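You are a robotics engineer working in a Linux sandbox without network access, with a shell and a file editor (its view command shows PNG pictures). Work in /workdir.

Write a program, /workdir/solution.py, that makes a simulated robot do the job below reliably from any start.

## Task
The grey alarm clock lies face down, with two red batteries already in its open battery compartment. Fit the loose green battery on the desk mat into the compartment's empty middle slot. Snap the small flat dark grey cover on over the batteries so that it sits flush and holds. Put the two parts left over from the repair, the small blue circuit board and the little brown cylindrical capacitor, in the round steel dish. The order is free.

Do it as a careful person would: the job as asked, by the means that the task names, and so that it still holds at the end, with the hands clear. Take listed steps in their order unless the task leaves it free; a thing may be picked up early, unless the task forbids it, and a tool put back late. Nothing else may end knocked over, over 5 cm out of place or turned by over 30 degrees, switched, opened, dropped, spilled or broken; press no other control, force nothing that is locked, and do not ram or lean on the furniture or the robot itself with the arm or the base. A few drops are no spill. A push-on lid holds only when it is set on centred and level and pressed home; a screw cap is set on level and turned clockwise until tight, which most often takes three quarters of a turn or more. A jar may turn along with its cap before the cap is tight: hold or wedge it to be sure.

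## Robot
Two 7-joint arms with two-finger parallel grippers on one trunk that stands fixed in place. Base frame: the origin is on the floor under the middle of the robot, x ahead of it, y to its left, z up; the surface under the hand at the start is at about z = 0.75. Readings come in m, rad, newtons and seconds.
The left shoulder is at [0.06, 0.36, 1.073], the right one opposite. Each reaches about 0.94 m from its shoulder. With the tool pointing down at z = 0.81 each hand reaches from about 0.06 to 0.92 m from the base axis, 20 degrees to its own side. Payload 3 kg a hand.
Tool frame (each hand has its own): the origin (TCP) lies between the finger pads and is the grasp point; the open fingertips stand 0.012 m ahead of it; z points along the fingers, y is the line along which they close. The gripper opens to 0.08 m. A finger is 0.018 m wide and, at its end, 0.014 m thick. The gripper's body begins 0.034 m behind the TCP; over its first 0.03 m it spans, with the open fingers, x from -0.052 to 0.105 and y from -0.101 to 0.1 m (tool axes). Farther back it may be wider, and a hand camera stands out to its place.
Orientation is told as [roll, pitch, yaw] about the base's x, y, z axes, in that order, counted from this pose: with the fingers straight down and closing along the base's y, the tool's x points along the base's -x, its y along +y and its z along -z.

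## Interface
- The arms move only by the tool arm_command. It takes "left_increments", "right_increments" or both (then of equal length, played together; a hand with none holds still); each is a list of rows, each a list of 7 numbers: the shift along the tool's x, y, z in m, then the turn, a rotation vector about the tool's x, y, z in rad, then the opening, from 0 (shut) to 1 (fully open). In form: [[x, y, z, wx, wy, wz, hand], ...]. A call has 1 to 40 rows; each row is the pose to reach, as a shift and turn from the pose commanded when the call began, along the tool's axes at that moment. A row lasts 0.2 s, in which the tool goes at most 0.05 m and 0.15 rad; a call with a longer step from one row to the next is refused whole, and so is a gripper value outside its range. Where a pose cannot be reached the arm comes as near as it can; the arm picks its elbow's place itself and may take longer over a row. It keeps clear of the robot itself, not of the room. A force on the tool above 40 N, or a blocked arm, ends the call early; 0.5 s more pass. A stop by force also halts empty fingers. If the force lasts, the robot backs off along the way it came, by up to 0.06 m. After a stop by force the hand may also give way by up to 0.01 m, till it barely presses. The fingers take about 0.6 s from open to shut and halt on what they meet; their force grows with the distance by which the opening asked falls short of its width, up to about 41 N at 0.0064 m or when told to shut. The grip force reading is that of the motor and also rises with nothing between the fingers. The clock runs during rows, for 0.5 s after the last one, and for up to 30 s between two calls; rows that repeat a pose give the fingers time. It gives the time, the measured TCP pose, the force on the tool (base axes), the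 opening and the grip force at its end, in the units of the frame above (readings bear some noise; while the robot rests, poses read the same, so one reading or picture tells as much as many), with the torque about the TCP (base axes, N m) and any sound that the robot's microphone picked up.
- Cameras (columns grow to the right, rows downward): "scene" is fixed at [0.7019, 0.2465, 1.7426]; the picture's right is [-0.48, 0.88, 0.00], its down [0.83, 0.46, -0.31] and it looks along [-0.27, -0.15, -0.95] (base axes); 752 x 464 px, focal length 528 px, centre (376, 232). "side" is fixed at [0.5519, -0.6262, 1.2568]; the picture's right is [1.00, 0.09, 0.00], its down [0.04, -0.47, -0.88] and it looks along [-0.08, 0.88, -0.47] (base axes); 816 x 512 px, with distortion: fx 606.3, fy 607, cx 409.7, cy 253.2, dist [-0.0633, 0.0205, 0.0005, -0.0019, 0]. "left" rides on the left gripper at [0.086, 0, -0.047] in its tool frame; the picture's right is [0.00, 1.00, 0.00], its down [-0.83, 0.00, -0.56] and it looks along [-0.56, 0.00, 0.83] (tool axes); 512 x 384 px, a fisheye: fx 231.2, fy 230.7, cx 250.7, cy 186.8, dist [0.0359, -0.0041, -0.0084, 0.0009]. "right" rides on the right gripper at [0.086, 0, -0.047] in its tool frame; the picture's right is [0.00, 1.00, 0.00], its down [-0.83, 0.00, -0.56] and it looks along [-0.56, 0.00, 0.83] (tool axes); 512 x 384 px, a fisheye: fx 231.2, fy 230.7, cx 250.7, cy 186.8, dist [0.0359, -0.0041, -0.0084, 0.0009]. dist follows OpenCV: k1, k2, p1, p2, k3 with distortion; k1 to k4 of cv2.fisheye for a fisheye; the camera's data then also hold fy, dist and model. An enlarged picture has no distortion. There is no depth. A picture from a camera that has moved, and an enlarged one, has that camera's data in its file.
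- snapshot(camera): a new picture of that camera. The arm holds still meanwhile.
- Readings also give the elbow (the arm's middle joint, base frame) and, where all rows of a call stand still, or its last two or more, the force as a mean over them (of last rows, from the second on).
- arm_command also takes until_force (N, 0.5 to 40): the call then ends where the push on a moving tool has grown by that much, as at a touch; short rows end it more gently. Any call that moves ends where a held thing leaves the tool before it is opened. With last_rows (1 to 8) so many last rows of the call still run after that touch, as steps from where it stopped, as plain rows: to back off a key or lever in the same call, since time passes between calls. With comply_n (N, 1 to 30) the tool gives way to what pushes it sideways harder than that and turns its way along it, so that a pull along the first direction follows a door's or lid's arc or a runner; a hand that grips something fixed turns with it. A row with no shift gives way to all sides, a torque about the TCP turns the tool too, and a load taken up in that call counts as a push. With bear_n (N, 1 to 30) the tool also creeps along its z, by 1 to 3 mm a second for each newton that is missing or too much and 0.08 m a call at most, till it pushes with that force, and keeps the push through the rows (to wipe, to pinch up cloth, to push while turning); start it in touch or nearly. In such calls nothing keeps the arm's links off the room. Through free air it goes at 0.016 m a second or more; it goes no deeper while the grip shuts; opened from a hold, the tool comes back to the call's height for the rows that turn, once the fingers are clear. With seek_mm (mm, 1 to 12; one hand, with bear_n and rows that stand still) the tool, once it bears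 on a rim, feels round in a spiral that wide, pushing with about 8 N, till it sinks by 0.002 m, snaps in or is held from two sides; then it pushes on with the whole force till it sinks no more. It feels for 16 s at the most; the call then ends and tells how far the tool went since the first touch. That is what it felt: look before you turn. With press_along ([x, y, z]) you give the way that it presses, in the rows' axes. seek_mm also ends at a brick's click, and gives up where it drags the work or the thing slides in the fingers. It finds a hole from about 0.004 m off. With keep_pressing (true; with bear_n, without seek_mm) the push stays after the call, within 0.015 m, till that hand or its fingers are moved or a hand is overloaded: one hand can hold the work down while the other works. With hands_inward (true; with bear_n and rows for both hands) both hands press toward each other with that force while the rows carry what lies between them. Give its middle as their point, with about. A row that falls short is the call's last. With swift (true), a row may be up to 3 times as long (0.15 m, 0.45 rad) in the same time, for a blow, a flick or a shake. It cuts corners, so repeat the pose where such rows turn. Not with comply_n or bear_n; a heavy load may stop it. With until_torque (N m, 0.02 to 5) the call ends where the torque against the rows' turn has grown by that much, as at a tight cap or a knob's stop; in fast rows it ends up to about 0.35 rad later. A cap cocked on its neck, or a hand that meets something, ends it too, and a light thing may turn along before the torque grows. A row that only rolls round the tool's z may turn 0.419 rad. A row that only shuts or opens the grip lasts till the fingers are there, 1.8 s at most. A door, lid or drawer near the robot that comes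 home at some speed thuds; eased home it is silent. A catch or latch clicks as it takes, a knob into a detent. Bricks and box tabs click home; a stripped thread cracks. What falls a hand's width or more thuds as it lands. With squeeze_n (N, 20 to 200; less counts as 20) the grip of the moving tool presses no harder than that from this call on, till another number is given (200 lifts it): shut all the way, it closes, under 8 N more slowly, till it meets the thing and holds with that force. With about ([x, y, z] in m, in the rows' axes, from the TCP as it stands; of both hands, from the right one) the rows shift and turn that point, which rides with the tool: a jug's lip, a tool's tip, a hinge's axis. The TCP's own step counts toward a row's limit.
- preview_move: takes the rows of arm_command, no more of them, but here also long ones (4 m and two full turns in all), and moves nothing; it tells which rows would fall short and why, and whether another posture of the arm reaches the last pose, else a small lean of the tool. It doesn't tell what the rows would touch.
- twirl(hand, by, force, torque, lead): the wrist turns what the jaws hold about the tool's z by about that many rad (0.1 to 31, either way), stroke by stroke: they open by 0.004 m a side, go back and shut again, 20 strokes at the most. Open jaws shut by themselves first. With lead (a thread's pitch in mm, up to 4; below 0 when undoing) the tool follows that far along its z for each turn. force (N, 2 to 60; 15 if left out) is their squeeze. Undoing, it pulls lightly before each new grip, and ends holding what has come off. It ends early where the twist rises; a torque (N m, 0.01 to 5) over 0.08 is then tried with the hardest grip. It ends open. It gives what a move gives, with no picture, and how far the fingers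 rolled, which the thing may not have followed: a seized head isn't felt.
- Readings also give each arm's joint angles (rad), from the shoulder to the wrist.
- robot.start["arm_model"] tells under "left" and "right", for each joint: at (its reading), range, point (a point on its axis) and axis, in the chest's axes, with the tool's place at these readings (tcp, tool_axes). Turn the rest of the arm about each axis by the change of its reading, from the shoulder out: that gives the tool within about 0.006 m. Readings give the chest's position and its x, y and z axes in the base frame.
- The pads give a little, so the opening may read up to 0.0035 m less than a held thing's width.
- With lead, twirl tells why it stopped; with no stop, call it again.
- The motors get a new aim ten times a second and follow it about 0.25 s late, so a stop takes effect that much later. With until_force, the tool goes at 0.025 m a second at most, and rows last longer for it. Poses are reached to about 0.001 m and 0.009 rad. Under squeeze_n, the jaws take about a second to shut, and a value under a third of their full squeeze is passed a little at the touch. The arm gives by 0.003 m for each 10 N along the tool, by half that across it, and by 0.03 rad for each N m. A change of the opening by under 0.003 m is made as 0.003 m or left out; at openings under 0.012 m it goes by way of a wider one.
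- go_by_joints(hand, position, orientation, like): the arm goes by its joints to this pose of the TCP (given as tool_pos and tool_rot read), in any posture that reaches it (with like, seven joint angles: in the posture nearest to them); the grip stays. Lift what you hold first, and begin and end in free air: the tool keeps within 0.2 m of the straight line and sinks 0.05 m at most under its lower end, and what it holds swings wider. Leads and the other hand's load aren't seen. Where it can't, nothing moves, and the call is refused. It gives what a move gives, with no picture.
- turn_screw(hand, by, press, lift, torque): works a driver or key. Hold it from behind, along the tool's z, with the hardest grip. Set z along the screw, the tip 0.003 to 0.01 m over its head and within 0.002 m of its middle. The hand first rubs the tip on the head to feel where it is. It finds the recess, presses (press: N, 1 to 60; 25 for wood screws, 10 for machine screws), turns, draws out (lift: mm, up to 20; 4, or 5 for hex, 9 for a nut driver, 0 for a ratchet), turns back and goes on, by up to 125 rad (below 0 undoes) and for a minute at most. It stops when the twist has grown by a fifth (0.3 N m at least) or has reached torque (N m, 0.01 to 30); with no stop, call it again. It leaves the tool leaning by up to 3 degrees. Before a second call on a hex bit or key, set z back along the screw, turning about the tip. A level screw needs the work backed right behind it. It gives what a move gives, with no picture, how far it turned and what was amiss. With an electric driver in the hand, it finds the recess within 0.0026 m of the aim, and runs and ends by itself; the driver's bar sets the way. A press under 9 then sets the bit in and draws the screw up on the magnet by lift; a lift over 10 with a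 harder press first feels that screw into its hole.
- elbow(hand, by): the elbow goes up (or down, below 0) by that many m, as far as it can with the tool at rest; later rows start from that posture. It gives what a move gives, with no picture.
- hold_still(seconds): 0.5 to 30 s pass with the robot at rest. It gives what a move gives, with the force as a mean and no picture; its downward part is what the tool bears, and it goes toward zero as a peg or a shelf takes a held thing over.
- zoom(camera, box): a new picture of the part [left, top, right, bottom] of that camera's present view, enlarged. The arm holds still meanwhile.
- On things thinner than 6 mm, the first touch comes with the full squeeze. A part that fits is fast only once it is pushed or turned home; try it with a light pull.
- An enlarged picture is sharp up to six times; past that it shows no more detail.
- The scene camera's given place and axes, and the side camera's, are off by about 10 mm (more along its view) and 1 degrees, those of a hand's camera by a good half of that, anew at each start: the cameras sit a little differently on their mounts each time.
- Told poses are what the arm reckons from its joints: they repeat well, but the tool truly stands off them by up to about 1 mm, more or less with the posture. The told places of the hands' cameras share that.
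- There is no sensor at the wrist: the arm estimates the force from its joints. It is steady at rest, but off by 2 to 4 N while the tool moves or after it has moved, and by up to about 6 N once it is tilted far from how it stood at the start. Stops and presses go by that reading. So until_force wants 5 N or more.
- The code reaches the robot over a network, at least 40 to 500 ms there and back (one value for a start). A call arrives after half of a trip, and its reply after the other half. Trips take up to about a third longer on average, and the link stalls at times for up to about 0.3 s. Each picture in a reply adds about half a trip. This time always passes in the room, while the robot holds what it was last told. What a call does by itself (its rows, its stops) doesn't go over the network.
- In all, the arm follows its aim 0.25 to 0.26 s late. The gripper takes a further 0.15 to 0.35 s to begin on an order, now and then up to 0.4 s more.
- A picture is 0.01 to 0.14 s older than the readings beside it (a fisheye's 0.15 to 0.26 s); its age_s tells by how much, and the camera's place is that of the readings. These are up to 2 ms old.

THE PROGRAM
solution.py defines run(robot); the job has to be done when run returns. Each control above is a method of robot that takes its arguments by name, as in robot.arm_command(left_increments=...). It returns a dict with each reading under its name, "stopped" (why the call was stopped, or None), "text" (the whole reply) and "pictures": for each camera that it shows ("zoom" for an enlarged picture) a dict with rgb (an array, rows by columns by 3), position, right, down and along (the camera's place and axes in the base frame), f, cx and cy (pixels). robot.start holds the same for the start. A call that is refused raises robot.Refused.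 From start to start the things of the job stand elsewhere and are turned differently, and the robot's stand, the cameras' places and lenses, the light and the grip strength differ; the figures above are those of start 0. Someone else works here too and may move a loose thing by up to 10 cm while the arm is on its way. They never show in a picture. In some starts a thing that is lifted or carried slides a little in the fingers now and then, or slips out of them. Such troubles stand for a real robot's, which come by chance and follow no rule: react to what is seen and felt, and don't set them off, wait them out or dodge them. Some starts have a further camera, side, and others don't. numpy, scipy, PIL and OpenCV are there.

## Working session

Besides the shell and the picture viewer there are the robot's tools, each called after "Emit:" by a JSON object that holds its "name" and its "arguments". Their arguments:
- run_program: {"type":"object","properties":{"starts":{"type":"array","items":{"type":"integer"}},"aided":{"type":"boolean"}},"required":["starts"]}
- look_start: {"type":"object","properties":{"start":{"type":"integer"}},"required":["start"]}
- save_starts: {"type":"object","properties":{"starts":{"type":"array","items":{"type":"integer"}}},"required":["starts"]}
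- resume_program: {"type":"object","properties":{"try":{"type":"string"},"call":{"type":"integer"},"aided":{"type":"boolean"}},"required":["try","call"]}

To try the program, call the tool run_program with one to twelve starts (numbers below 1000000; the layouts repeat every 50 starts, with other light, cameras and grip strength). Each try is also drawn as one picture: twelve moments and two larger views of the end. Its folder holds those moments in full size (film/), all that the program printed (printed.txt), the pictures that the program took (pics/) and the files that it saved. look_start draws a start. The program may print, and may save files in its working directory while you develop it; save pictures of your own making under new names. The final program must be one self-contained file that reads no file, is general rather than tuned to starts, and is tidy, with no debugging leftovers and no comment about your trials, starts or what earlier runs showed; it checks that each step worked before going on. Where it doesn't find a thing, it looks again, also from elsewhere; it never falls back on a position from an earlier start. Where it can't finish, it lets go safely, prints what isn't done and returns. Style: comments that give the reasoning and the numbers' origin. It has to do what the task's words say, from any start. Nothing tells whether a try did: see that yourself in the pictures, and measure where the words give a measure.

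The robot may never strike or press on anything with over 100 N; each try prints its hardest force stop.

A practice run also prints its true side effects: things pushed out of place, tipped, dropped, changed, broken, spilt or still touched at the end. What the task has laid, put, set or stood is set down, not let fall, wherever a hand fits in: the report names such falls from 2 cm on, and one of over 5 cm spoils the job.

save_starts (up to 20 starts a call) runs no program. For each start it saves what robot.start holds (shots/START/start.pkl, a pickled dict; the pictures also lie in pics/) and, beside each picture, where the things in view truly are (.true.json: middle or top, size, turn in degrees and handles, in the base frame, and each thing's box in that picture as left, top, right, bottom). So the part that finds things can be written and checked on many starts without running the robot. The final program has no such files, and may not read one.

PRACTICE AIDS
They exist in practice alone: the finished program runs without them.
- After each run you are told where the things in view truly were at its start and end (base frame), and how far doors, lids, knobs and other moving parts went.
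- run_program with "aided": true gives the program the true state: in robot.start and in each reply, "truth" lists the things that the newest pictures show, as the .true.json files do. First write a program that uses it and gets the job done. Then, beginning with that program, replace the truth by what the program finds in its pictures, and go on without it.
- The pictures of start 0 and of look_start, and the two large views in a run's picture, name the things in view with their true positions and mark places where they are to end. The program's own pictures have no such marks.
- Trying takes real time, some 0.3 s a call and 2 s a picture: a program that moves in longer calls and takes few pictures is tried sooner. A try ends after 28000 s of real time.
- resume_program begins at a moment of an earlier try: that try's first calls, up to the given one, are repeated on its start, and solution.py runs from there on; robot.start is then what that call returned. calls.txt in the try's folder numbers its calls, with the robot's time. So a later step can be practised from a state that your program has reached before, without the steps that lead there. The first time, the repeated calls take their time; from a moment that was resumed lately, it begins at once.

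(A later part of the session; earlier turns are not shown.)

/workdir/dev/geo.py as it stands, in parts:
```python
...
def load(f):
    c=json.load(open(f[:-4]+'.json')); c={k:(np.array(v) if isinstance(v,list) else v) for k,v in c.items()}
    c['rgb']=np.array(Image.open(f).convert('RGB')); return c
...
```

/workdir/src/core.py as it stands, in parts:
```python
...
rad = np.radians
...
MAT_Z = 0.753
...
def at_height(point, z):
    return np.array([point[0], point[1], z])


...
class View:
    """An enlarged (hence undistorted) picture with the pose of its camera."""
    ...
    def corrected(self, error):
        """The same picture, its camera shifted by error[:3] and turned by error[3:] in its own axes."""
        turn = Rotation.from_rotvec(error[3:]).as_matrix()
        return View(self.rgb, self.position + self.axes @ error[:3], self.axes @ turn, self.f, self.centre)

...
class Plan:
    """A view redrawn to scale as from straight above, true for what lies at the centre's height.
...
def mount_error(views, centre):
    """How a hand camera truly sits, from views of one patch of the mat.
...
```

Emit:
{"name": "run_program", "arguments": {"starts": [53,54,55,56,57,58,59,60], "aided": true}}

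```text
start 53: the program ran to its end; ended at 95 s after 59 calls; force stops 0; side effects: none; picture: runs/020_start53/film.png
truly, at the start (base frame, m): small battery middle [0.545, -0.042, 0.758], turned -85.0 degrees; centre clock battery slot top [0.653, 0.225, 0.779], turned -95.0 degrees; alarm clock middle [0.655, 0.246, 0.772], turned -95.0 degrees; salvaged circuit board middle [0.528, -0.115, 0.757], turned 130.0 degrees; steel parts dish middle [0.73, -0.1, 0.774], turned -90.0 degrees; capacitor middle [0.62, -0.068, 0.759], turned -56.0 degrees; test lead plug middle [0.536, 0.29, 0.787], turned -5.0 degrees; range dial middle [0.531, 0.325, 0.783], turned to 135.0 degrees (shut 0.0, open 270.0); test lead plug middle [0.535, 0.276, 0.787], turned -5.0 degrees; multimeter middle [0.531, 0.329, 0.766], turned -5.0 degrees; ribbon cable middle [0.617, 0.246, 0.777], its own corners [[0.614, 0.254, 0.762], [0.614, 0.237, 0.762], [0.627, 0.237, 0.788], [0.628, 0.254, 0.788]], 53% lying open; test probe middle [0.607, 0.321, 0.759], turned -88.0 degrees; small battery middle [0.641, 0.227, 0.785], turned -92.0 degrees; menu mouse button middle [0.635, 0.044, 0.775], slid to -0.0 (shut 0.0, open 0.001); clock circuit board middle [0.599, 0.239, 0.757], turned -90.0 degrees; small battery middle [0.664, 0.224, 0.785], turned -92.0 degrees
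truly, at the end (base frame, m): small battery middle [0.545, -0.042, 0.758], turned -85.0 degrees; centre clock battery slot top [0.653, 0.225, 0.779], turned -95.0 degrees; alarm clock middle [0.655, 0.246, 0.772], turned -95.0 degrees; salvaged circuit board middle [0.528, -0.115, 0.757], turned 130.0 degrees; steel parts dish middle [0.73, -0.1, 0.774], turned -90.0 degrees; capacitor middle [0.62, -0.068, 0.759], turned -56.0 degrees; sys key middle [0.72, 0.42, 0.782], slid to -0.0 (shut 0.0, open 0.004); alt key middle [0.719, 0.397, 0.782], slid to -0.0 (shut 0.0, open 0.004); ctrl key middle [0.721, 0.444, 0.782], slid to -0.0 (shut 0.0, open 0.004); shift key middle [0.74, 0.434, 0.782], slid to -0.0 (shut 0.0, open 0.004); z key middle [0.739, 0.403, 0.782], slid to -0.0 (shut 0.0, open 0.004); battery cover middle [0.65, 0.42, 0.755], turned -90.0 degrees; x key middle [0.738, 0.384, 0.782], slid to -0.0 (shut 0.0, open 0.004); c key middle [0.738, 0.365, 0.782], slid to -0.0 (shut 0.0, open 0.004); a key middle [0.758, 0.412, 0.782], slid to -0.0 (shut 0.0, open 0.004); caps key middle [0.759, 0.438, 0.782], slid to -0.0 (shut 0.0, open 0.004)
truly, parts that move: range dial turns from 0 (shut) to 270 (open) degrees: 135 at the start, 135 to 135 on the way, 135 at the end; menu mouse button slides from 0 (shut) to 1 (open) mm: -0 at the start, -0 to -0 on the way, -0 at the end; space key slides from 0 (shut) to 4 (open) mm: -0 at the start, -0 to -0 on the way, -0 at the end; ctrl key slides from 0 (shut) to 4 (open) mm: -0 at the start, -0 to -0 on the way, -0 at the end; sys key slides from 0 (shut) to 4 (open) mm: -0 at the start, -0 to -0 on the way, -0 at the end; alt key slides from 0 (shut) to 4 (open) mm: -0 at the start, -0 to -0 on the way, -0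 at the end; shift key slides from 0 (shut) to 4 (open) mm: -0 at the start, -0 to -0 on the way, -0 at the end; z key slides from 0 (shut) to 4 (open) mm: -0 at the start, -0 to -0 on the way, -0 at the end
94.3

start 54: the program ran to its end; ended at 88 s after 59 calls; force stops 0; side effects: none; picture: runs/020_start54/film.png
truly, at the start (base frame, m): small battery middle [0.517, -0.23, 0.758], turned 81.0 degrees; centre clock battery slot top [0.603, 0.175, 0.779], turned -95.0 degrees; alarm clock middle [0.605, 0.196, 0.772], turned -95.0 degrees; salvaged circuit board middle [0.454, -0.192, 0.757], turned -88.0 degrees; steel parts dish middle [0.663, -0.145, 0.774], turned 96.0 degrees; capacitor middle [0.523, -0.086, 0.759], turned 78.0 degrees; small battery middle [0.614, 0.174, 0.785], turned -92.0 degrees; small battery middle [0.591, 0.177, 0.785], turned -92.0 degrees; second alt key middle [0.665, 0.204, 0.782], slid to -0.0 (shut 0.0, open 0.004); fn key middle [0.664, 0.18, 0.782], slid to -0.0 (shut 0.0, open 0.004); ribbon cable middle [0.567, 0.196, 0.777], its own corners [[0.564, 0.204, 0.762], [0.564, 0.187, 0.762], [0.577, 0.187, 0.788], [0.578, 0.204, 0.788]], 53% lying open; menu key middle [0.663, 0.156, 0.782], slid to -0.0 (shut 0.0, open 0.004); period key middle [0.684, 0.201, 0.782], slid to -0.0 (shut 0.0, open 0.004); comma key middle [0.685, 0.22, 0.782], slid to -0.0 (shut 0.0, open 0.004); slash key middle [0.683, 0.182, 0.782], slid to -0.0 (shut 0.0, open 0.004); m key middle [0.685, 0.239, 0.782], slid to -0.0 (shut 0.0, open 0.004)
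truly, at the end (base frame, m): small battery middle [0.517, -0.23, 0.758], turned 81.0 degrees; centre clock battery slot top [0.603, 0.175, 0.779], turned -95.0 degrees; alarm clock middle [0.605, 0.196, 0.772], turned -95.0 degrees; salvaged circuit board middle [0.454, -0.192, 0.757], turned -88.0 degrees; steel parts dish middle [0.663, -0.145, 0.774], turned 96.0 degrees; capacitor middle [0.523, -0.086, 0.759], turned 78.0 degrees; sys key middle [0.67, 0.37, 0.782], slid to -0.0 (shut 0.0, open 0.004); alt key middle [0.669, 0.347, 0.782], slid to -0.0 (shut 0.0, open 0.004); ctrl key middle [0.671, 0.394, 0.782], slid to -0.0 (shut 0.0, open 0.004); z key middle [0.689, 0.353, 0.782], slid to -0.0 (shut 0.0, open 0.004); shift key middle [0.69, 0.384, 0.782], slid to -0.0 (shut 0.0, open 0.004); battery cover middle [0.6, 0.37, 0.755], turned -90.0 degrees; x key middle [0.688, 0.334, 0.782], slid to -0.0 (shut 0.0, open 0.004); c key middle [0.688, 0.315, 0.782], slid to -0.0 (shut 0.0, open 0.004); a key middle [0.708, 0.362, 0.782], slid to -0.0 (shut 0.0, open 0.004); caps key middle [0.709, 0.388, 0.782], slid to -0.0 (shut 0.0, open 0.004)
truly, parts that move: second alt key slides from 0 (shut) to 4 (open) mm: -0 at the start, -0 to -0 on the way, -0 at the end; fn key slides from 0 (shut) to 4 (open) mm: -0 at the start, -0 to -0 on the way, -0 at the end; menu key slides from 0 (shut) to 4 (open) mm: -0 at the start, -0 to -0 on the way, -0 at the end; period key slides from 0 (shut) to 4 (open) mm: -0 at the start, -0 to -0 on the way, -0 at the end; comma key slides from 0 (shut) to 4 (open) mm: -0 at the start, -0 to -0 on the way, -0 at the end; slash key slides from 0 (shut) to 4 (open) mm: -0 at the start, -0 to -0 on the way, -0 at the end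; m key slides from 0 (shut) to 4 (open) mm: -0 at the start, -0 to -0 on the way, -0 at the end; lower lamp arm turns from -2 (shut) to 35 (open) degrees: 0 at the start, 0 to 0 on the way, 0 at the end
88.0

start 55: the program ran to its end; ended at 98 s after 59 calls; force stops 0; side effects: none; picture: runs/020_start55/film.png
truly, at the start (base frame, m): small battery middle [0.439, -0.155, 0.758], turned 112.0 degrees; centre clock battery slot top [0.603, 0.175, 0.779], turned -95.0 degrees; alarm clock middle [0.605, 0.196, 0.772], turned -95.0 degrees; salvaged circuit board middle [0.434, -0.247, 0.757], turned -160.0 degrees; steel parts dish middle [0.682, -0.206, 0.774], turned -171.0 degrees; capacitor middle [0.564, -0.062, 0.759], turned -77.0 degrees; space key middle [0.667, 0.275, 0.782], slid to -0.0 (shut 0.0, open 0.004); small battery middle [0.591, 0.177, 0.785], turned -92.0 degrees; small battery middle [0.614, 0.174, 0.785], turned -92.0 degrees; b key middle [0.686, 0.277, 0.782], slid to -0.0 (shut 0.0, open 0.004); n key middle [0.686, 0.258, 0.782], slid to -0.0 (shut 0.0, open 0.004); test lead plug middle [0.486, 0.24, 0.787], turned -5.0 degrees; v key middle [0.687, 0.296, 0.782], slid to -0.0 (shut 0.0, open 0.004); m key middle [0.685, 0.239, 0.782], slid to -0.0 (shut 0.0, open 0.004); second alt key middle [0.665, 0.204, 0.782], slid to -0.0 (shut 0.0, open 0.004); ribbon cable middle [0.567, 0.196, 0.777], its own corners [[0.564, 0.204, 0.762], [0.564, 0.187, 0.762], [0.577, 0.187, 0.788], [0.578, 0.204, 0.788]], 53% lying open
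truly, at the end (base frame, m): small battery middle [0.439, -0.155, 0.758], turned 112.0 degrees; centre clock battery slot top [0.603, 0.175, 0.779], turned -95.0 degrees; alarm clock middle [0.605, 0.196, 0.772], turned -95.0 degrees; salvaged circuit board middle [0.434, -0.247, 0.757], turned -160.0 degrees; steel parts dish middle [0.682, -0.206, 0.774], turned -171.0 degrees; capacitor middle [0.564, -0.062, 0.759], turned -77.0 degrees; sys key middle [0.67, 0.37, 0.782], slid to -0.0 (shut 0.0, open 0.004); alt key middle [0.669, 0.347, 0.782], slid to -0.0 (shut 0.0, open 0.004); ctrl key middle [0.671, 0.394, 0.782], slid to -0.0 (shut 0.0, open 0.004); z key middle [0.689, 0.353, 0.782], slid to -0.0 (shut 0.0, open 0.004); battery cover middle [0.6, 0.37, 0.755], turned -90.0 degrees; shift key middle [0.69, 0.384, 0.782], slid to -0.0 (shut 0.0, open 0.004); x key middle [0.688, 0.334, 0.782], slid to -0.0 (shut 0.0, open 0.004); c key middle [0.688, 0.315, 0.782], slid to -0.0 (shut 0.0, open 0.004); a key middle [0.708, 0.362, 0.782], slid to -0.0 (shut 0.0, open 0.004); caps key middle [0.709, 0.388, 0.782], slid to -0.0 (shut 0.0, open 0.004)
truly, parts that move: space key slides from 0 (shut) to 4 (open) mm: -0 at the start, -0 to -0 on the way, -0 at the end; b key slides from 0 (shut) to 4 (open) mm: -0 at the start, -0 to -0 on the way, -0 at the end; n key slides from 0 (shut) to 4 (open) mm: -0 at the start, -0 to -0 on the way, -0 at the end; v key slides from 0 (shut) to 4 (open) mm: -0 at the start, -0 to -0 on the way, -0 at the end; m key slides from 0 (shut) to 4 (open) mm: -0 at the start, -0 to -0 on the way, -0 at the end; second alt key slides from 0 (shut) to 4 (open) mm: -0 at the start, -0 to -0 on the way, -0 at the end; lower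 lamp arm turns from -2 (shut) to 35 (open) degrees: 0 at the start, 0 to 0 on the way, 0 at the end; ctrl key slides from 0 (shut) to 4 (open) mm: -0 at the start, -0 to -0 on the way, -0 at the end
97.7

start 56: the program ran to its end; ended at 98 s after 60 calls; force stops 0; side effects: none; picture: runs/020_start56/film.png
truly, at the start (base frame, m): small battery middle [0.474, -0.232, 0.758], turned 46.0 degrees; centre clock battery slot top [0.653, 0.175, 0.779], turned -95.0 degrees; alarm clock middle [0.655, 0.196, 0.772], turned -95.0 degrees; salvaged circuit board middle [0.616, -0.2, 0.757], turned -165.0 degrees; steel parts dish middle [0.73, -0.15, 0.774], turned -90.0 degrees; capacitor middle [0.553, -0.087, 0.759], turned 94.0 degrees; test lead plug middle [0.535, 0.226, 0.787], turned -5.0 degrees; test lead plug middle [0.536, 0.24, 0.787], turned -5.0 degrees; range dial middle [0.531, 0.275, 0.783], turned to 135.0 degrees (shut 0.0, open 270.0); multimeter middle [0.531, 0.279, 0.766], turned -5.0 degrees; ribbon cable middle [0.617, 0.196, 0.777], its own corners [[0.614, 0.204, 0.762], [0.614, 0.187, 0.762], [0.627, 0.187, 0.788], [0.628, 0.204, 0.788]], 53% lying open; menu mouse button middle [0.635, -0.006, 0.775], slid to -0.0 (shut 0.0, open 0.001); small battery middle [0.641, 0.177, 0.785], turned -92.0 degrees; test probe middle [0.523, 0.101, 0.759], turned 79.0 degrees; keypad enter key middle [0.718, -0.013, 0.782], slid to -0.0 (shut 0.0, open 0.004); plastic jug middle [0.684, -0.413, 0.818], turned -10.0 degrees
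truly, at the end (base frame, m): small battery middle [0.474, -0.232, 0.758], turned 46.0 degrees; centre clock battery slot top [0.653, 0.175, 0.779], turned -95.0 degrees; alarm clock middle [0.655, 0.196, 0.772], turned -95.0 degrees; salvaged circuit board middle [0.616, -0.2, 0.757], turned -165.0 degrees; steel parts dish middle [0.73, -0.15, 0.774], turned -90.0 degrees; capacitor middle [0.553, -0.087, 0.759], turned 94.0 degrees; sys key middle [0.72, 0.37, 0.782], slid to -0.0 (shut 0.0, open 0.004); alt key middle [0.719, 0.347, 0.782], slid to -0.0 (shut 0.0, open 0.004); ctrl key middle [0.721, 0.394, 0.782], slid to -0.0 (shut 0.0, open 0.004); z key middle [0.739, 0.353, 0.782], slid to -0.0 (shut 0.0, open 0.004); shift key middle [0.74, 0.384, 0.782], slid to -0.0 (shut 0.0, open 0.004); battery cover middle [0.65, 0.37, 0.755], turned -90.0 degrees; x key middle [0.738, 0.334, 0.782], slid to -0.0 (shut 0.0, open 0.004); c key middle [0.738, 0.315, 0.782], slid to -0.0 (shut 0.0, open 0.004); a key middle [0.758, 0.362, 0.782], slid to -0.0 (shut 0.0, open 0.004); caps key middle [0.759, 0.388, 0.782], slid to -0.0 (shut 0.0, open 0.004)
truly, parts that move: range dial turns from 0 (shut) to 270 (open) degrees: 135 at the start, 135 to 135 on the way, 135 at the end; menu mouse button slides from 0 (shut) to 1 (open) mm: -0 at the start, -0 to -0 on the way, -0 at the end; keypad enter key slides from 0 (shut) to 4 (open) mm: -0 at the start, -0 to -0 on the way, -0 at the end; lower lamp arm turns from -2 (shut) to 35 (open) degrees: 0 at the start, 0 to 0 on the way, 0 at the end; ctrl key slides from 0 (shut) to 4 (open) mm: -0 at the start, -0 to -0 on the way, -0 at the end; sys key slides from 0 (shut) to 4 (open) mm: -0 at the start, -0 to -0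 on the way, -0 at the end; shift key slides from 0 (shut) to 4 (open) mm: -0 at the start, -0 to -0 on the way, -0 at the end; alt key slides from 0 (shut) to 4 (open) mm: -0 at the start, -0 to -0 on the way, -0 at the end
97.8

start 57: the program ran to its end; ended at 112 s after 60 calls; force stops 0; side effects: none; picture: runs/020_start57/film.png
truly, at the start (base frame, m): small battery middle [0.422, -0.079, 0.758], turned 76.0 degrees; centre clock battery slot top [0.553, 0.275, 0.779], turned -95.0 degrees; alarm clock middle [0.555, 0.296, 0.772], turned -95.0 degrees; salvaged circuit board middle [0.512, -0.112, 0.757], turned -1.0 degrees; steel parts dish middle [0.633, -0.03, 0.774], turned 0.0 degrees; capacitor middle [0.424, 0.06, 0.759], turned -180.0 degrees; small battery middle [0.541, 0.277, 0.785], turned -92.0 degrees; small battery middle [0.564, 0.275, 0.785], turned -92.0 degrees; test lead plug middle [0.435, 0.327, 0.787], turned -5.0 degrees; test lead plug middle [0.436, 0.34, 0.787], turned -5.0 degrees; ribbon cable middle [0.517, 0.296, 0.777], its own corners [[0.514, 0.304, 0.762], [0.514, 0.287, 0.762], [0.527, 0.288, 0.788], [0.528, 0.305, 0.788]], 53% lying open; second alt key middle [0.615, 0.304, 0.782], slid to -0.0 (shut 0.0, open 0.004); range dial middle [0.431, 0.375, 0.783], turned to 135.0 degrees (shut 0.0, open 270.0); fn key middle [0.614, 0.28, 0.782], slid to -0.0 (shut 0.0, open 0.004); space key middle [0.617, 0.375, 0.782], slid to -0.0 (shut 0.0, open 0.004); menu key middle [0.613, 0.256, 0.782], slid to -0.0 (shut 0.0, open 0.004)
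truly, at the end (base frame, m): small battery middle [0.422, -0.079, 0.758], turned 76.0 degrees; centre clock battery slot top [0.553, 0.275, 0.779], turned -95.0 degrees; alarm clock middle [0.555, 0.296, 0.772], turned -95.0 degrees; salvaged circuit board middle [0.512, -0.112, 0.757], turned -1.0 degrees; steel parts dish middle [0.633, -0.03, 0.774], turned 0.0 degrees; capacitor middle [0.424, 0.06, 0.759], turned -180.0 degrees; sys key middle [0.62, 0.471, 0.782], slid to -0.0 (shut 0.0, open 0.004); alt key middle [0.619, 0.447, 0.782], slid to -0.0 (shut 0.0, open 0.004); ctrl key middle [0.621, 0.494, 0.782], slid to -0.0 (shut 0.0, open 0.004); z key middle [0.639, 0.453, 0.782], slid to -0.0 (shut 0.0, open 0.004); shift key middle [0.64, 0.484, 0.782], slid to -0.0 (shut 0.0, open 0.004); battery cover middle [0.55, 0.47, 0.755], turned -90.0 degrees; x key middle [0.638, 0.434, 0.782], slid to -0.0 (shut 0.0, open 0.004); c key middle [0.637, 0.415, 0.782], slid to -0.0 (shut 0.0, open 0.004); a key middle [0.658, 0.462, 0.782], slid to -0.0 (shut 0.0, open 0.004); caps key middle [0.659, 0.488, 0.782], slid to -0.0 (shut 0.0, open 0.004)
truly, parts that move: second alt key slides from 0 (shut) to 4 (open) mm: -0 at the start, -0 to -0 on the way, -0 at the end; range dial turns from 0 (shut) to 270 (open) degrees: 135 at the start, 135 to 135 on the way, 135 at the end; fn key slides from 0 (shut) to 4 (open) mm: -0 at the start, -0 to -0 on the way, -0 at the end; space key slides from 0 (shut) to 4 (open) mm: -0 at the start, -0 to -0 on the way, -0 at the end; menu key slides from 0 (shut) to 4 (open) mm: -0 at the start, -0 to -0 on the way, -0 at the end; z key slides from 0 (shut) to 4 (open) mm: -0 at the start, -0 to -0 on the way, -0 at the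 end; s key slides from 0 (shut) to 4 (open) mm: -0 at the start, -0 to -0 on the way, -0 at the end; a key slides from 0 (shut) to 4 (open) mm: -0 at the start, -0 to -0 on the way, -0 at the end
111.2

start 58: the program ran to its end; ended at 109 s after 59 calls; force stops 0; side effects: none; picture: runs/020_start58/film.png
truly, at the start (base frame, m): small battery middle [0.607, 0.034, 0.758], turned -58.0 degrees; centre clock battery slot top [0.653, 0.275, 0.779], turned -95.0 degrees; alarm clock middle [0.655, 0.296, 0.772], turned -95.0 degrees; salvaged circuit board middle [0.487, -0.153, 0.757], turned 28.0 degrees; steel parts dish middle [0.714, -0.128, 0.774], turned -8.0 degrees; capacitor middle [0.554, 0.026, 0.759], turned -72.0 degrees; test lead plug middle [0.536, 0.34, 0.787], turned -5.0 degrees; test lead plug middle [0.535, 0.327, 0.787], turned -5.0 degrees; range dial middle [0.531, 0.375, 0.783], turned to 135.0 degrees (shut 0.0, open 270.0); multimeter middle [0.531, 0.379, 0.766], turned -5.0 degrees; ribbon cable middle [0.617, 0.296, 0.777], its own corners [[0.614, 0.304, 0.762], [0.614, 0.287, 0.762], [0.627, 0.288, 0.788], [0.628, 0.305, 0.788]], 53% lying open; computer power button middle [0.755, -0.453, 1.121], slid to -0.0 (shut 0.0, open 0.002); small battery middle [0.641, 0.277, 0.785], turned -92.0 degrees; test probe middle [0.607, 0.371, 0.759], turned -88.0 degrees; clock circuit board middle [0.599, 0.29, 0.757], turned -90.0 degrees; small battery middle [0.664, 0.275, 0.785], turned -92.0 degrees
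truly, at the end (base frame, m): small battery middle [0.607, 0.034, 0.758], turned -58.0 degrees; centre clock battery slot top [0.653, 0.275, 0.779], turned -95.0 degrees; alarm clock middle [0.655, 0.296, 0.772], turned -95.0 degrees; salvaged circuit board middle [0.487, -0.153, 0.757], turned 28.0 degrees; steel parts dish middle [0.71, -0.072, 0.774], turned -8.0 degrees; capacitor middle [0.554, 0.026, 0.759], turned -72.0 degrees; sys key middle [0.72, 0.471, 0.782], slid to -0.0 (shut 0.0, open 0.004); alt key middle [0.719, 0.447, 0.782], slid to -0.0 (shut 0.0, open 0.004); ctrl key middle [0.721, 0.494, 0.782], slid to -0.0 (shut 0.0, open 0.004); z key middle [0.739, 0.453, 0.782], slid to -0.0 (shut 0.0, open 0.004); shift key middle [0.74, 0.484, 0.782], slid to -0.0 (shut 0.0, open 0.004); battery cover middle [0.65, 0.47, 0.755], turned -90.0 degrees; x key middle [0.738, 0.434, 0.782], slid to -0.0 (shut 0.0, open 0.004); c key middle [0.737, 0.415, 0.782], slid to -0.0 (shut 0.0, open 0.004); a key middle [0.758, 0.462, 0.782], slid to -0.0 (shut 0.0, open 0.004); caps key middle [0.759, 0.488, 0.782], slid to -0.0 (shut 0.0, open 0.004)
truly, parts that move: range dial turns from 0 (shut) to 270 (open) degrees: 135 at the start, 135 to 135 on the way, 135 at the end; computer power button slides from 0 (shut) to 2 (open) mm: -0 at the start, -0 to -0 on the way, -0 at the end; alt key slides from 0 (shut) to 4 (open) mm: -0 at the start, -0 to -0 on the way, -0 at the end; sys key slides from 0 (shut) to 4 (open) mm: -0 at the start, -0 to -0 on the way, -0 at the end; ctrl key slides from 0 (shut) to 4 (open) mm: -0 at the start, -0 to -0 on the way, -0 at the end; z key slides from 0 (shut) to 4 (open) mm: -0 at the start, -0 to -0 on the way, -0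 at the end; x key slides from 0 (shut) to 4 (open) mm: -0 at the start, -0 to -0 on the way, -0 at the end; c key slides from 0 (shut) to 4 (open) mm: -0 at the start, -0 to -0 on the way, -0 at the end
108.0

start 59: the program ran to its end; ended at 104 s after 60 calls; force stops 0; side effects: none; picture: runs/020_start59/film.png
truly, at the start (base frame, m): small battery middle [0.436, -0.028, 0.758], turned 52.0 degrees; centre clock battery slot top [0.553, 0.225, 0.779], turned -95.0 degrees; alarm clock middle [0.555, 0.246, 0.772], turned -95.0 degrees; salvaged circuit board middle [0.376, -0.131, 0.757], turned 157.0 degrees; steel parts dish middle [0.63, -0.1, 0.774], turned -90.0 degrees; capacitor middle [0.529, -0.051, 0.759], turned -81.0 degrees; monitor power button middle [0.87, -0.027, 0.963], slid to -0.0 (shut 0.0, open 0.002); alt key middle [0.619, 0.397, 0.782], slid to -0.0 (shut 0.0, open 0.004); sys key middle [0.62, 0.42, 0.782], slid to -0.0 (shut 0.0, open 0.004); ctrl key middle [0.621, 0.444, 0.782], slid to -0.0 (shut 0.0, open 0.004); x key middle [0.638, 0.384, 0.782], slid to -0.0 (shut 0.0, open 0.004); z key middle [0.639, 0.403, 0.782], slid to -0.0 (shut 0.0, open 0.004); c key middle [0.638, 0.365, 0.782], slid to -0.0 (shut 0.0, open 0.004); space key middle [0.617, 0.325, 0.782], slid to -0.0 (shut 0.0, open 0.004); shift key middle [0.64, 0.434, 0.782], slid to -0.0 (shut 0.0, open 0.004); v key middle [0.637, 0.346, 0.782], slid to -0.0 (shut 0.0, open 0.004)
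truly, at the end (base frame, m): small battery middle [0.436, -0.028, 0.758], turned 52.0 degrees; centre clock battery slot top [0.553, 0.225, 0.779], turned -95.0 degrees; alarm clock middle [0.555, 0.246, 0.772], turned -95.0 degrees; salvaged circuit board middle [0.376, -0.131, 0.757], turned 157.0 degrees; steel parts dish middle [0.63, -0.1, 0.774], turned -90.0 degrees; capacitor middle [0.529, -0.051, 0.759], turned -81.0 degrees; sys key middle [0.62, 0.42, 0.782], slid to -0.0 (shut 0.0, open 0.004); alt key middle [0.619, 0.397, 0.782], slid to -0.0 (shut 0.0, open 0.004); ctrl key middle [0.621, 0.444, 0.782], slid to -0.0 (shut 0.0, open 0.004); z key middle [0.639, 0.403, 0.782], slid to -0.0 (shut 0.0, open 0.004); shift key middle [0.64, 0.434, 0.782], slid to -0.0 (shut 0.0, open 0.004); battery cover middle [0.55, 0.42, 0.755], turned -90.0 degrees; x key middle [0.638, 0.384, 0.782], slid to -0.0 (shut 0.0, open 0.004); c key middle [0.638, 0.365, 0.782], slid to -0.0 (shut 0.0, open 0.004); a key middle [0.658, 0.412, 0.782], slid to -0.0 (shut 0.0, open 0.004); caps key middle [0.659, 0.438, 0.782], slid to -0.0 (shut 0.0, open 0.004)
truly, parts that move: monitor power button slides from 0 (shut) to 2 (open) mm: -0 at the start, -0 to -0 on the way, -0 at the end; alt key slides from 0 (shut) to 4 (open) mm: -0 at the start, -0 to -0 on the way, -0 at the end; sys key slides from 0 (shut) to 4 (open) mm: -0 at the start, -0 to -0 on the way, -0 at the end; ctrl key slides from 0 (shut) to 4 (open) mm: -0 at the start, -0 to -0 on the way, -0 at the end; x key slides from 0 (shut) to 4 (open) mm: -0 at the start, -0 to -0 on the way, -0 at the end; z key slides from 0 (shut) to 4 (open) mm: -0 at the start, -0 to -0 on the way, -0 at the end; c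 key slides from 0 (shut) to 4 (open) mm: -0 at the start, -0 to -0 on the way, -0 at the end; space key slides from 0 (shut) to 4 (open) mm: -0 at the start, -0 to -0 on the way, -0 at the end
103.0

start 60: the program ran to its end; ended at 107 s after 60 calls; force stops 0; side effects: none; picture: runs/020_start60/film.png
truly, at the start (base frame, m): small battery middle [0.466, -0.005, 0.758], turned 7.0 degrees; centre clock battery slot top [0.603, 0.225, 0.779], turned -95.0 degrees; alarm clock middle [0.605, 0.246, 0.772], turned -95.0 degrees; salvaged circuit board middle [0.543, -0.205, 0.757], turned 37.0 degrees; steel parts dish middle [0.688, -0.129, 0.774], turned 70.0 degrees; capacitor middle [0.547, -0.004, 0.759], turned 168.0 degrees; monitor power button middle [0.92, -0.027, 0.963], slid to -0.0 (shut 0.0, open 0.002); plastic jug middle [0.634, -0.363, 0.818], turned -10.0 degrees; space key middle [0.667, 0.325, 0.782], slid to -0.0 (shut 0.0, open 0.004); test lead plug middle [0.486, 0.29, 0.787], turned -5.0 degrees; small battery middle [0.591, 0.227, 0.785], turned -92.0 degrees; test lead plug middle [0.485, 0.277, 0.787], turned -5.0 degrees; b key middle [0.686, 0.327, 0.782], slid to -0.0 (shut 0.0, open 0.004); small battery middle [0.614, 0.225, 0.785], turned -92.0 degrees; n key middle [0.686, 0.308, 0.782], slid to -0.0 (shut 0.0, open 0.004); v key middle [0.687, 0.346, 0.782], slid to -0.0 (shut 0.0, open 0.004)
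truly, at the end (base frame, m): small battery middle [0.466, -0.005, 0.758], turned 7.0 degrees; centre clock battery slot top [0.603, 0.225, 0.779], turned -95.0 degrees; alarm clock middle [0.605, 0.246, 0.772], turned -95.0 degrees; salvaged circuit board middle [0.543, -0.205, 0.757], turned 37.0 degrees; steel parts dish middle [0.688, -0.129, 0.774], turned 70.0 degrees; capacitor middle [0.547, -0.004, 0.759], turned 168.0 degrees; sys key middle [0.67, 0.421, 0.782], slid to -0.0 (shut 0.0, open 0.004); alt key middle [0.669, 0.397, 0.782], slid to -0.0 (shut 0.0, open 0.004); ctrl key middle [0.671, 0.444, 0.782], slid to -0.0 (shut 0.0, open 0.004); z key middle [0.689, 0.403, 0.782], slid to -0.0 (shut 0.0, open 0.004); shift key middle [0.69, 0.434, 0.782], slid to -0.0 (shut 0.0, open 0.004); battery cover middle [0.6, 0.42, 0.755], turned -90.0 degrees; x key middle [0.688, 0.384, 0.782], slid to -0.0 (shut 0.0, open 0.004); c key middle [0.687, 0.365, 0.782], slid to -0.0 (shut 0.0, open 0.004); a key middle [0.708, 0.412, 0.782], slid to -0.0 (shut 0.0, open 0.004); caps key middle [0.709, 0.438, 0.782], slid to -0.0 (shut 0.0, open 0.004)
truly, parts that move: monitor power button slides from 0 (shut) to 2 (open) mm: -0 at the start, -0 to -0 on the way, -0 at the end; space key slides from 0 (shut) to 4 (open) mm: -0 at the start, -0 to -0 on the way, -0 at the end; b key slides from 0 (shut) to 4 (open) mm: -0 at the start, -0 to -0 on the way, -0 at the end; n key slides from 0 (shut) to 4 (open) mm: -0 at the start, -0 to -0 on the way, -0 at the end; v key slides from 0 (shut) to 4 (open) mm: -0 at the start, -0 to -0 on the way, -0 at the end; m key slides from 0 (shut) to 4 (open) mm: -0 at the start, -0 to -0 on the way, -0 at the end; ctrl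 key slides from 0 (shut) to 4 (open) mm: -0 at the start, -0 to -0 on the way, -0 at the end; sys key slides from 0 (shut) to 4 (open) mm: -0 at the start, -0 to -0 on the way, -0 at the end
106.8
```

```bash
cd /workdir; cat runs/020*/printed.txt | head; cat > dev/ds.py <<'E'
import sys,glob,pickle,time,os
exec(open('src/core.py').read())
from PIL import Image
np.set_printoptions(suppress=True,precision=4,linewidth=200)
def sets():
    for f in sorted(glob.glob('runs/*/data.pkl')):
        D,T=pickle.load(open(f,'rb')); name=f.split('/')[1]
        V=[(tag,side,View(**v),t) for tag,side,v,t in D]
        cf=f'tmp/cal_{name}.pkl'
        if os.path.exists(cf): E=pickle.load(open(cf,'rb'))
        else:
            E={}
            spot=at_height(np.mean([T[n]['centre'] for n in('small battery','capacitor','salvaged circuit board')],0),MAT_Z)
            for s in('left','right'):
                t=time.time(); E[s]=mount_error([v for tag,side,v,_ in V if tag=='cal' and side==s],spot); print(name,s,E[s]*1000,time.time()-t)
            pickle.dump(E,open(cf,'wb'))
        yield name,[(tag,side,v if tag=='survey' else v.corrected(E[side][:6]),t) for tag,side,v,t in V],T
def sheet(ims,cols,out='tmp/a.png',size=None):
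    if size: ims=[cv2.resize(i,(size,int(size*i.shape[0]/i.shape[1])),interpolation=cv2.INTER_AREA) for i in ims]
    ims=[np.dstack([i]*3) if i.ndim==2 else i for i in ims]
    h=max(i.shape[0] for i in ims);w=max(i.shape[1] for i in ims)
    W=np.zeros((h*((len(ims)+cols-1)//cols),w*cols,3),np.uint8)
    for k,i in enumerate(ims): W[k//cols*h:k//cols*h+i.shape[0],k%cols*w:k%cols*w+i.shape[1]]=i
    Image.fromarray(W).save(out)
E
python - <<'E'
exec(open('dev/ds.py').read())
ims=[]
for name,V,T in sets():
    for k in (2,9,10,11,12,20,21,23): ims.append(V[k][2].rgb)
sheet(ims,8,size=200)
E
```

```text
94.3
88.0
97.7
97.8
111.2
108.0
103.0
106.8
019_start1 left [-2.3016  5.4829  0.7016 -5.9178 -2.5649 10.2202  1.0862] 0.6912641525268555
019_start1 right [ 0.532  -2.3531  8.3317 -2.706   6.5699  2.2086  1.6054] 0.8334906101226807
019_start2 left [  2.5338  -1.5175   4.4404 -18.577   -0.6136   1.9198   0.3012] 0.7013311386108398
019_start2 right [ 2.7593 -0.8087 -5.9167 -7.613  -4.0133 -6.3035  1.5384] 0.8525981903076172
020_start53 left [-0.1793 -1.4579 -3.6323  7.6136 -3.3516 -5.3096 -0.0044] 0.780224084854126
020_start53 right [ 0.4752 -5.5419  2.02    2.3923  0.5739  7.7254  1.5243] 0.9071104526519775
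020_start54 left [-2.7576 -4.3512  0.8602 -3.1931  2.0435  1.6333 -0.1091] 0.71952223777771
020_start54 right [  3.583    4.8258  -0.371   -3.4311  -0.0576 -10.3049   1.3951] 0.8439857959747314
020_start55 left [  5.7037   6.0142  -4.4383 -10.0078   4.6461  -1.9405   0.3517] 0.801112174987793
020_start55 right [ 9.9257 -1.2588 -1.897   0.0517  4.6902  0.9896  0.9643] 0.8074617385864258
020_start56 left [-1.2646  1.2    -5.9676 -2.4137  0.9091 -6.8389 -0.0618] 0.7298078536987305
020_start56 right [ 1.0819  1.8381  2.9051  0.2003 -4.8889  2.2508  0.5724] 0.718317985534668
020_start57 left [-7.7559 -3.0072 -7.407  -1.5428  1.8716  4.6671 -0.2232] 0.9476020336151123
020_start57 right [ 2.0302 -4.0425  4.1414 -2.4012 -4.3737  0.3873  1.4263] 0.8705711364746094
020_start58 left [-2.7939 -5.0605 -4.4956 -0.5659 -2.1553  2.0647  0.1033] 0.8658883571624756
020_start58 right [  5.9083   2.7202 -15.5279  -2.4653   1.8297   7.8523   1.4738] 0.7657580375671387
020_start59 left [ 0.6325  3.0024 -9.42   -4.49   -0.692   3.0886  0.798 ] 1.1392629146575928
020_start59 right [-0.7707 -1.3482 -6.2047  9.5082 -1.9354  2.0632  1.1219] 0.8494608402252197
020_start60 left [-1.2591  2.0493  3.9711  0.541  -4.3671  6.3248  0.0273] 1.1138873100280762
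020_start60 right [-0.5223  2.5894  4.8233  6.1207  0.9741 -6.8477  0.7766] 0.9876558780670166
```

View /workdir/tmp/a.png

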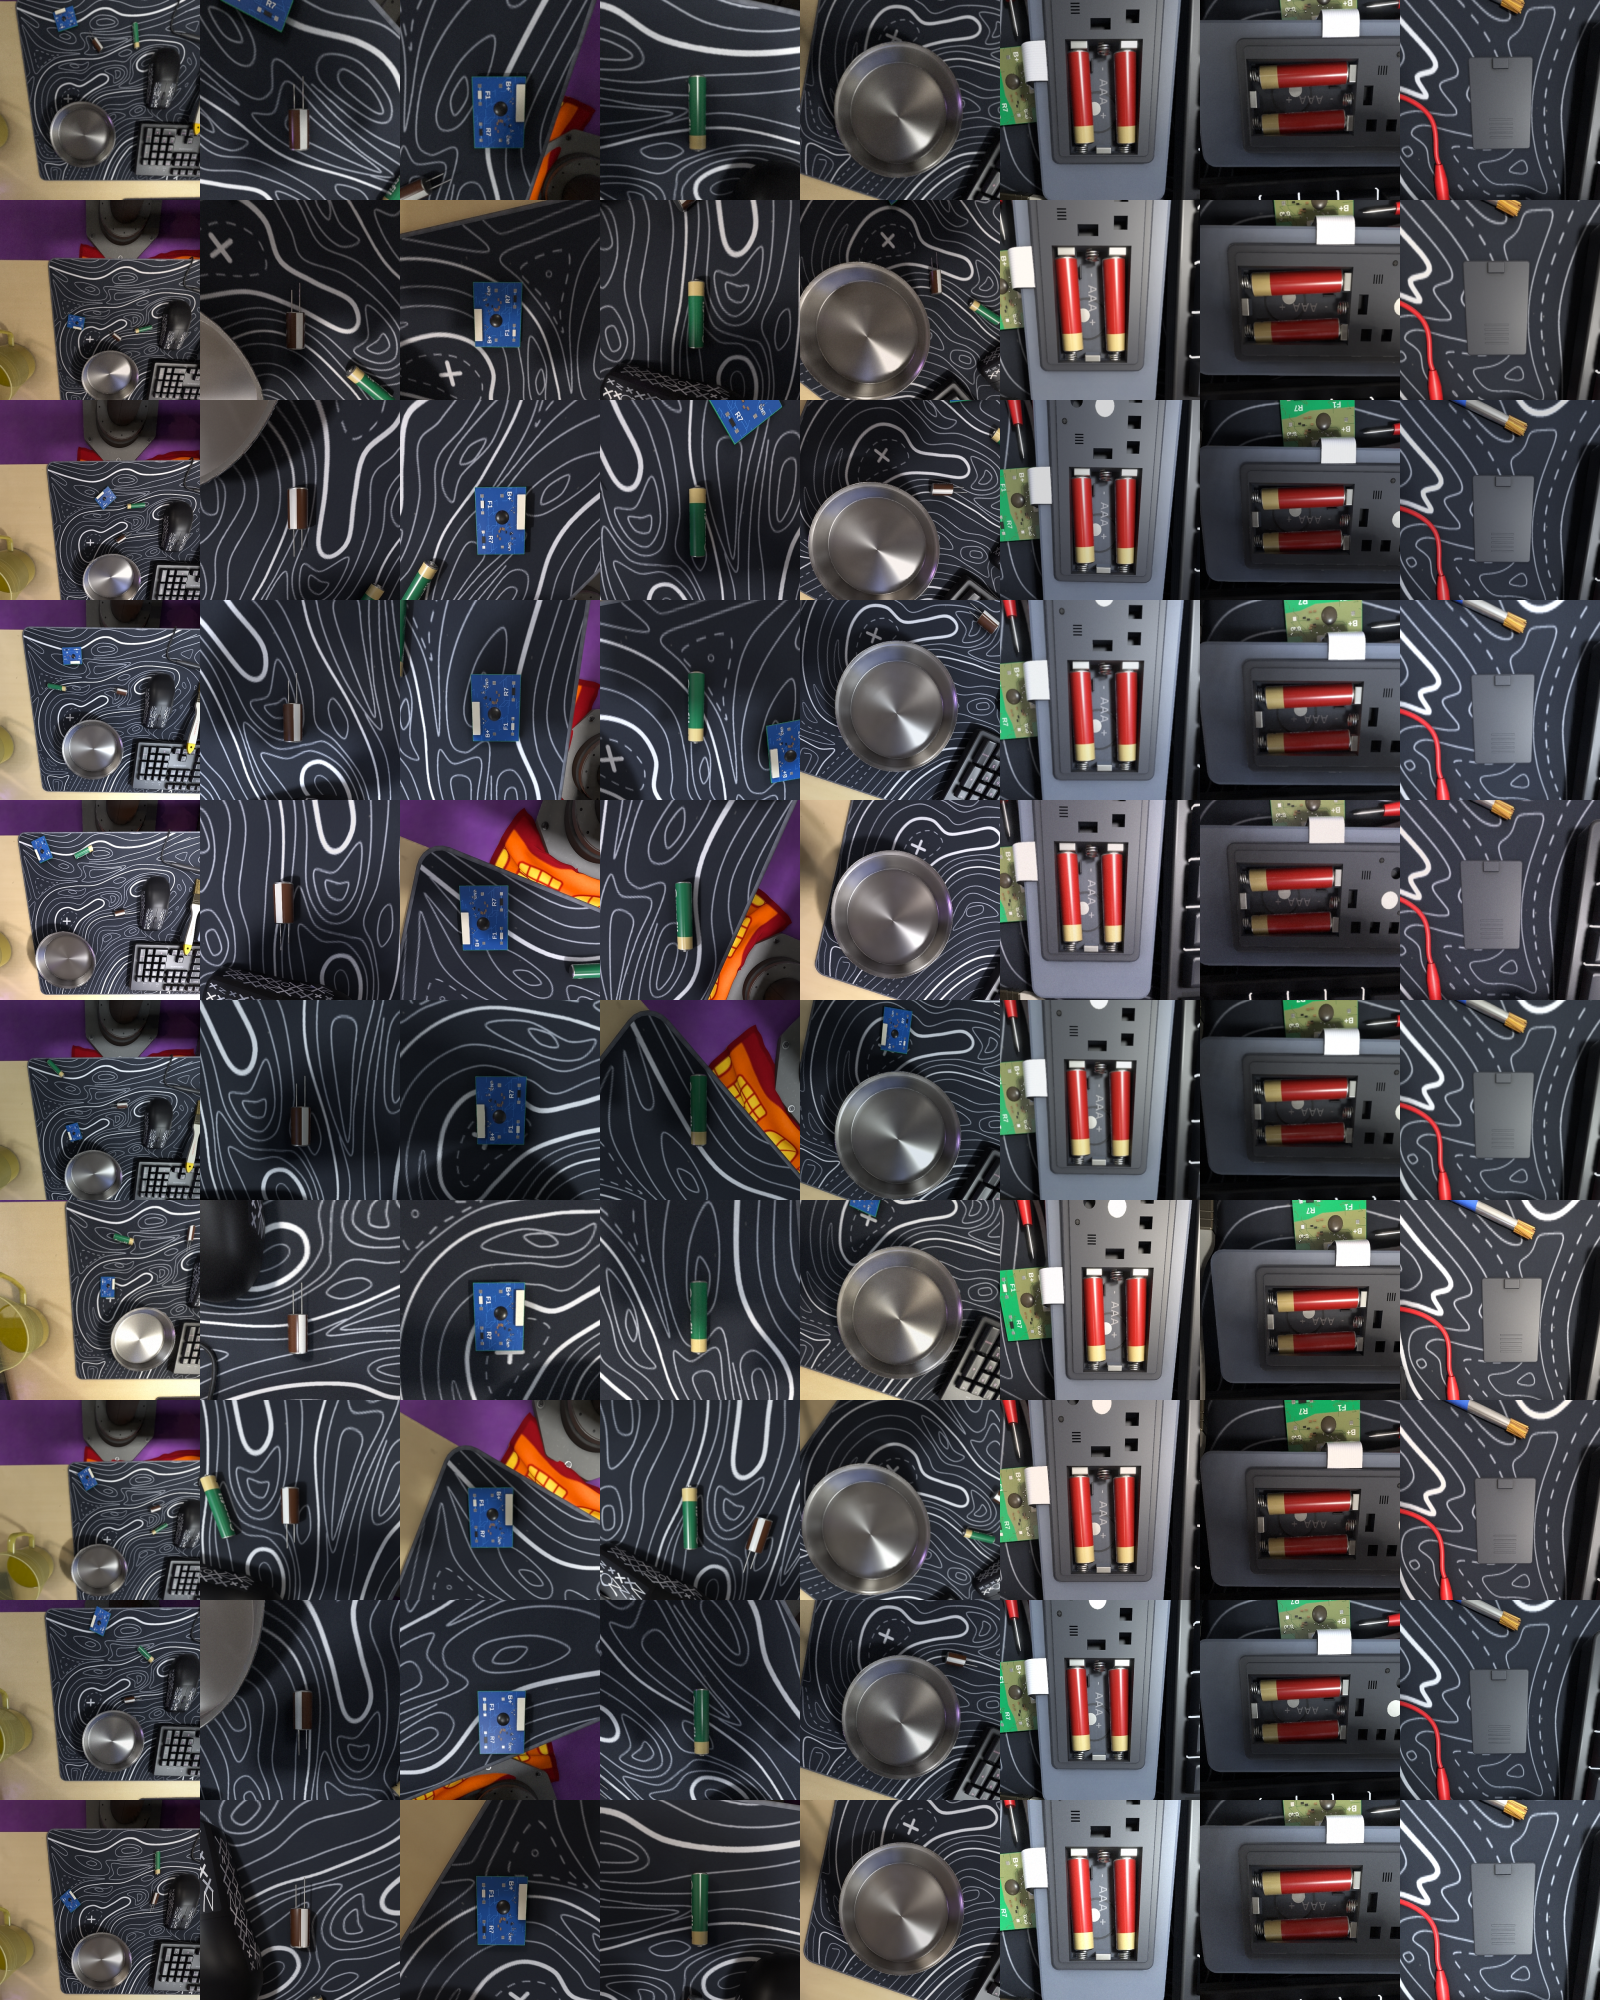

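```bash
cd /workdir; python - <<'E'
exec(open('dev/ds.py').read())
ims=[]
def med(p,a0,a1,b0,b1):
    m=p.middle; f=lambda v:int(round(m+v/1000/p.scale)); return np.median(p.rgb[f(b0):f(b1)+1,f(a0):f(a1)+1].reshape(-1,3),0).astype(int)
for name,V,T in sets():
    row=[]
    for k,n in((9,'capacitor'),(10,'salvaged circuit board'),(11,'small battery')):
        t=V[k][3][n]; p=Plan(V[k][2],t['centre'],0.028,0.00028,rad(t['yaw'])); ims.append(p.rgb)
        q=Plan(V[2][2],t['centre'],0.028,0.00028,rad(t['yaw'])); ims.append(q.rgb)
        if k==9: row+=['mat',med(p,-28,28,-28,28),'cap',med(p,0,18,-5,-2),med(p,0,18,2,5)]
        if k==10: row+=['pcb',med(p,-18,18,-12,12)]
        if k==11: row+=['grn',med(p,-18,10,-3,3),'gold',med(p,15,20,-3,3)]
    c=T['battery cover']; p=Plan(V[23][2],c['centre'],0.035,0.00035,rad(c['yaw'])); ims.append(p.rgb)
    row+=['cov',med(p,-20,20,-15,15),med(p,-30,30,22,30)]
    p=Plan(V[0][2],c['centre'],0.035,0.00035,rad(c['yaw'])); ims.append(p.rgb)
    print(name[4:],*row)
sheet(ims,8)
E
```

```text
start1 mat [35 36 37] cap [66 44 43] [193 194 188] pcb [ 28  61 111] grn [35 81 55] gold [117 103  69] cov [ 98 100 105] [47 51 60]
start2 mat [23 22 25] cap [40 24 17] [116 110 105] pcb [ 35  67 115] grn [37 90 60] gold [202 173 113] cov [105 104 106] [52 55 62]
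start53 mat [39 40 48] cap [54 32 24] [210 207 206] pcb [ 46  84 156] grn [19 56 37] gold [159 137  90] cov [ 93  96 104] [43 48 59]
start54 mat [37 39 46] cap [64 47 42] [151 151 149] pcb [ 31  60 117] grn [34 91 64] gold [237 221 159] cov [120 126 138] [57 64 78]
start55 mat [42 43 48] cap [67 40 28] [237 234 235] pcb [ 30  57 105] grn [ 40 110  77] gold [217 194 143] cov [112 110 119] [57 59 71]
start56 mat [20 23 28] cap [40 32 32] [90 93 92] pcb [19 41 81] grn [14 49 32] gold [99 90 60] cov [110 114 118] [52 58 67]
start57 mat [54 57 64] cap [105  68  50] [226 226 223] pcb [ 44  88 158] grn [34 88 62] gold [250 226 154] cov [147 144 142] [66 68 75]
start58 mat [42 45 53] cap [53 32 22] [227 232 232] pcb [ 33  72 131] grn [ 41 115  78] gold [212 192 131] cov [119 117 119] [56 58 66]
start59 mat [19 21 26] cap [40 25 19] [103 109 114] pcb [ 74 102 161] grn [31 75 54] gold [151 138  96] cov [ 98 104 111] [47 53 64]
start60 mat [39 42 49] cap [68 42 29] [187 183 178] pcb [ 29  63 114] grn [34 73 49] gold [117 100  65] cov [135 142 150] [66 73 86]
```

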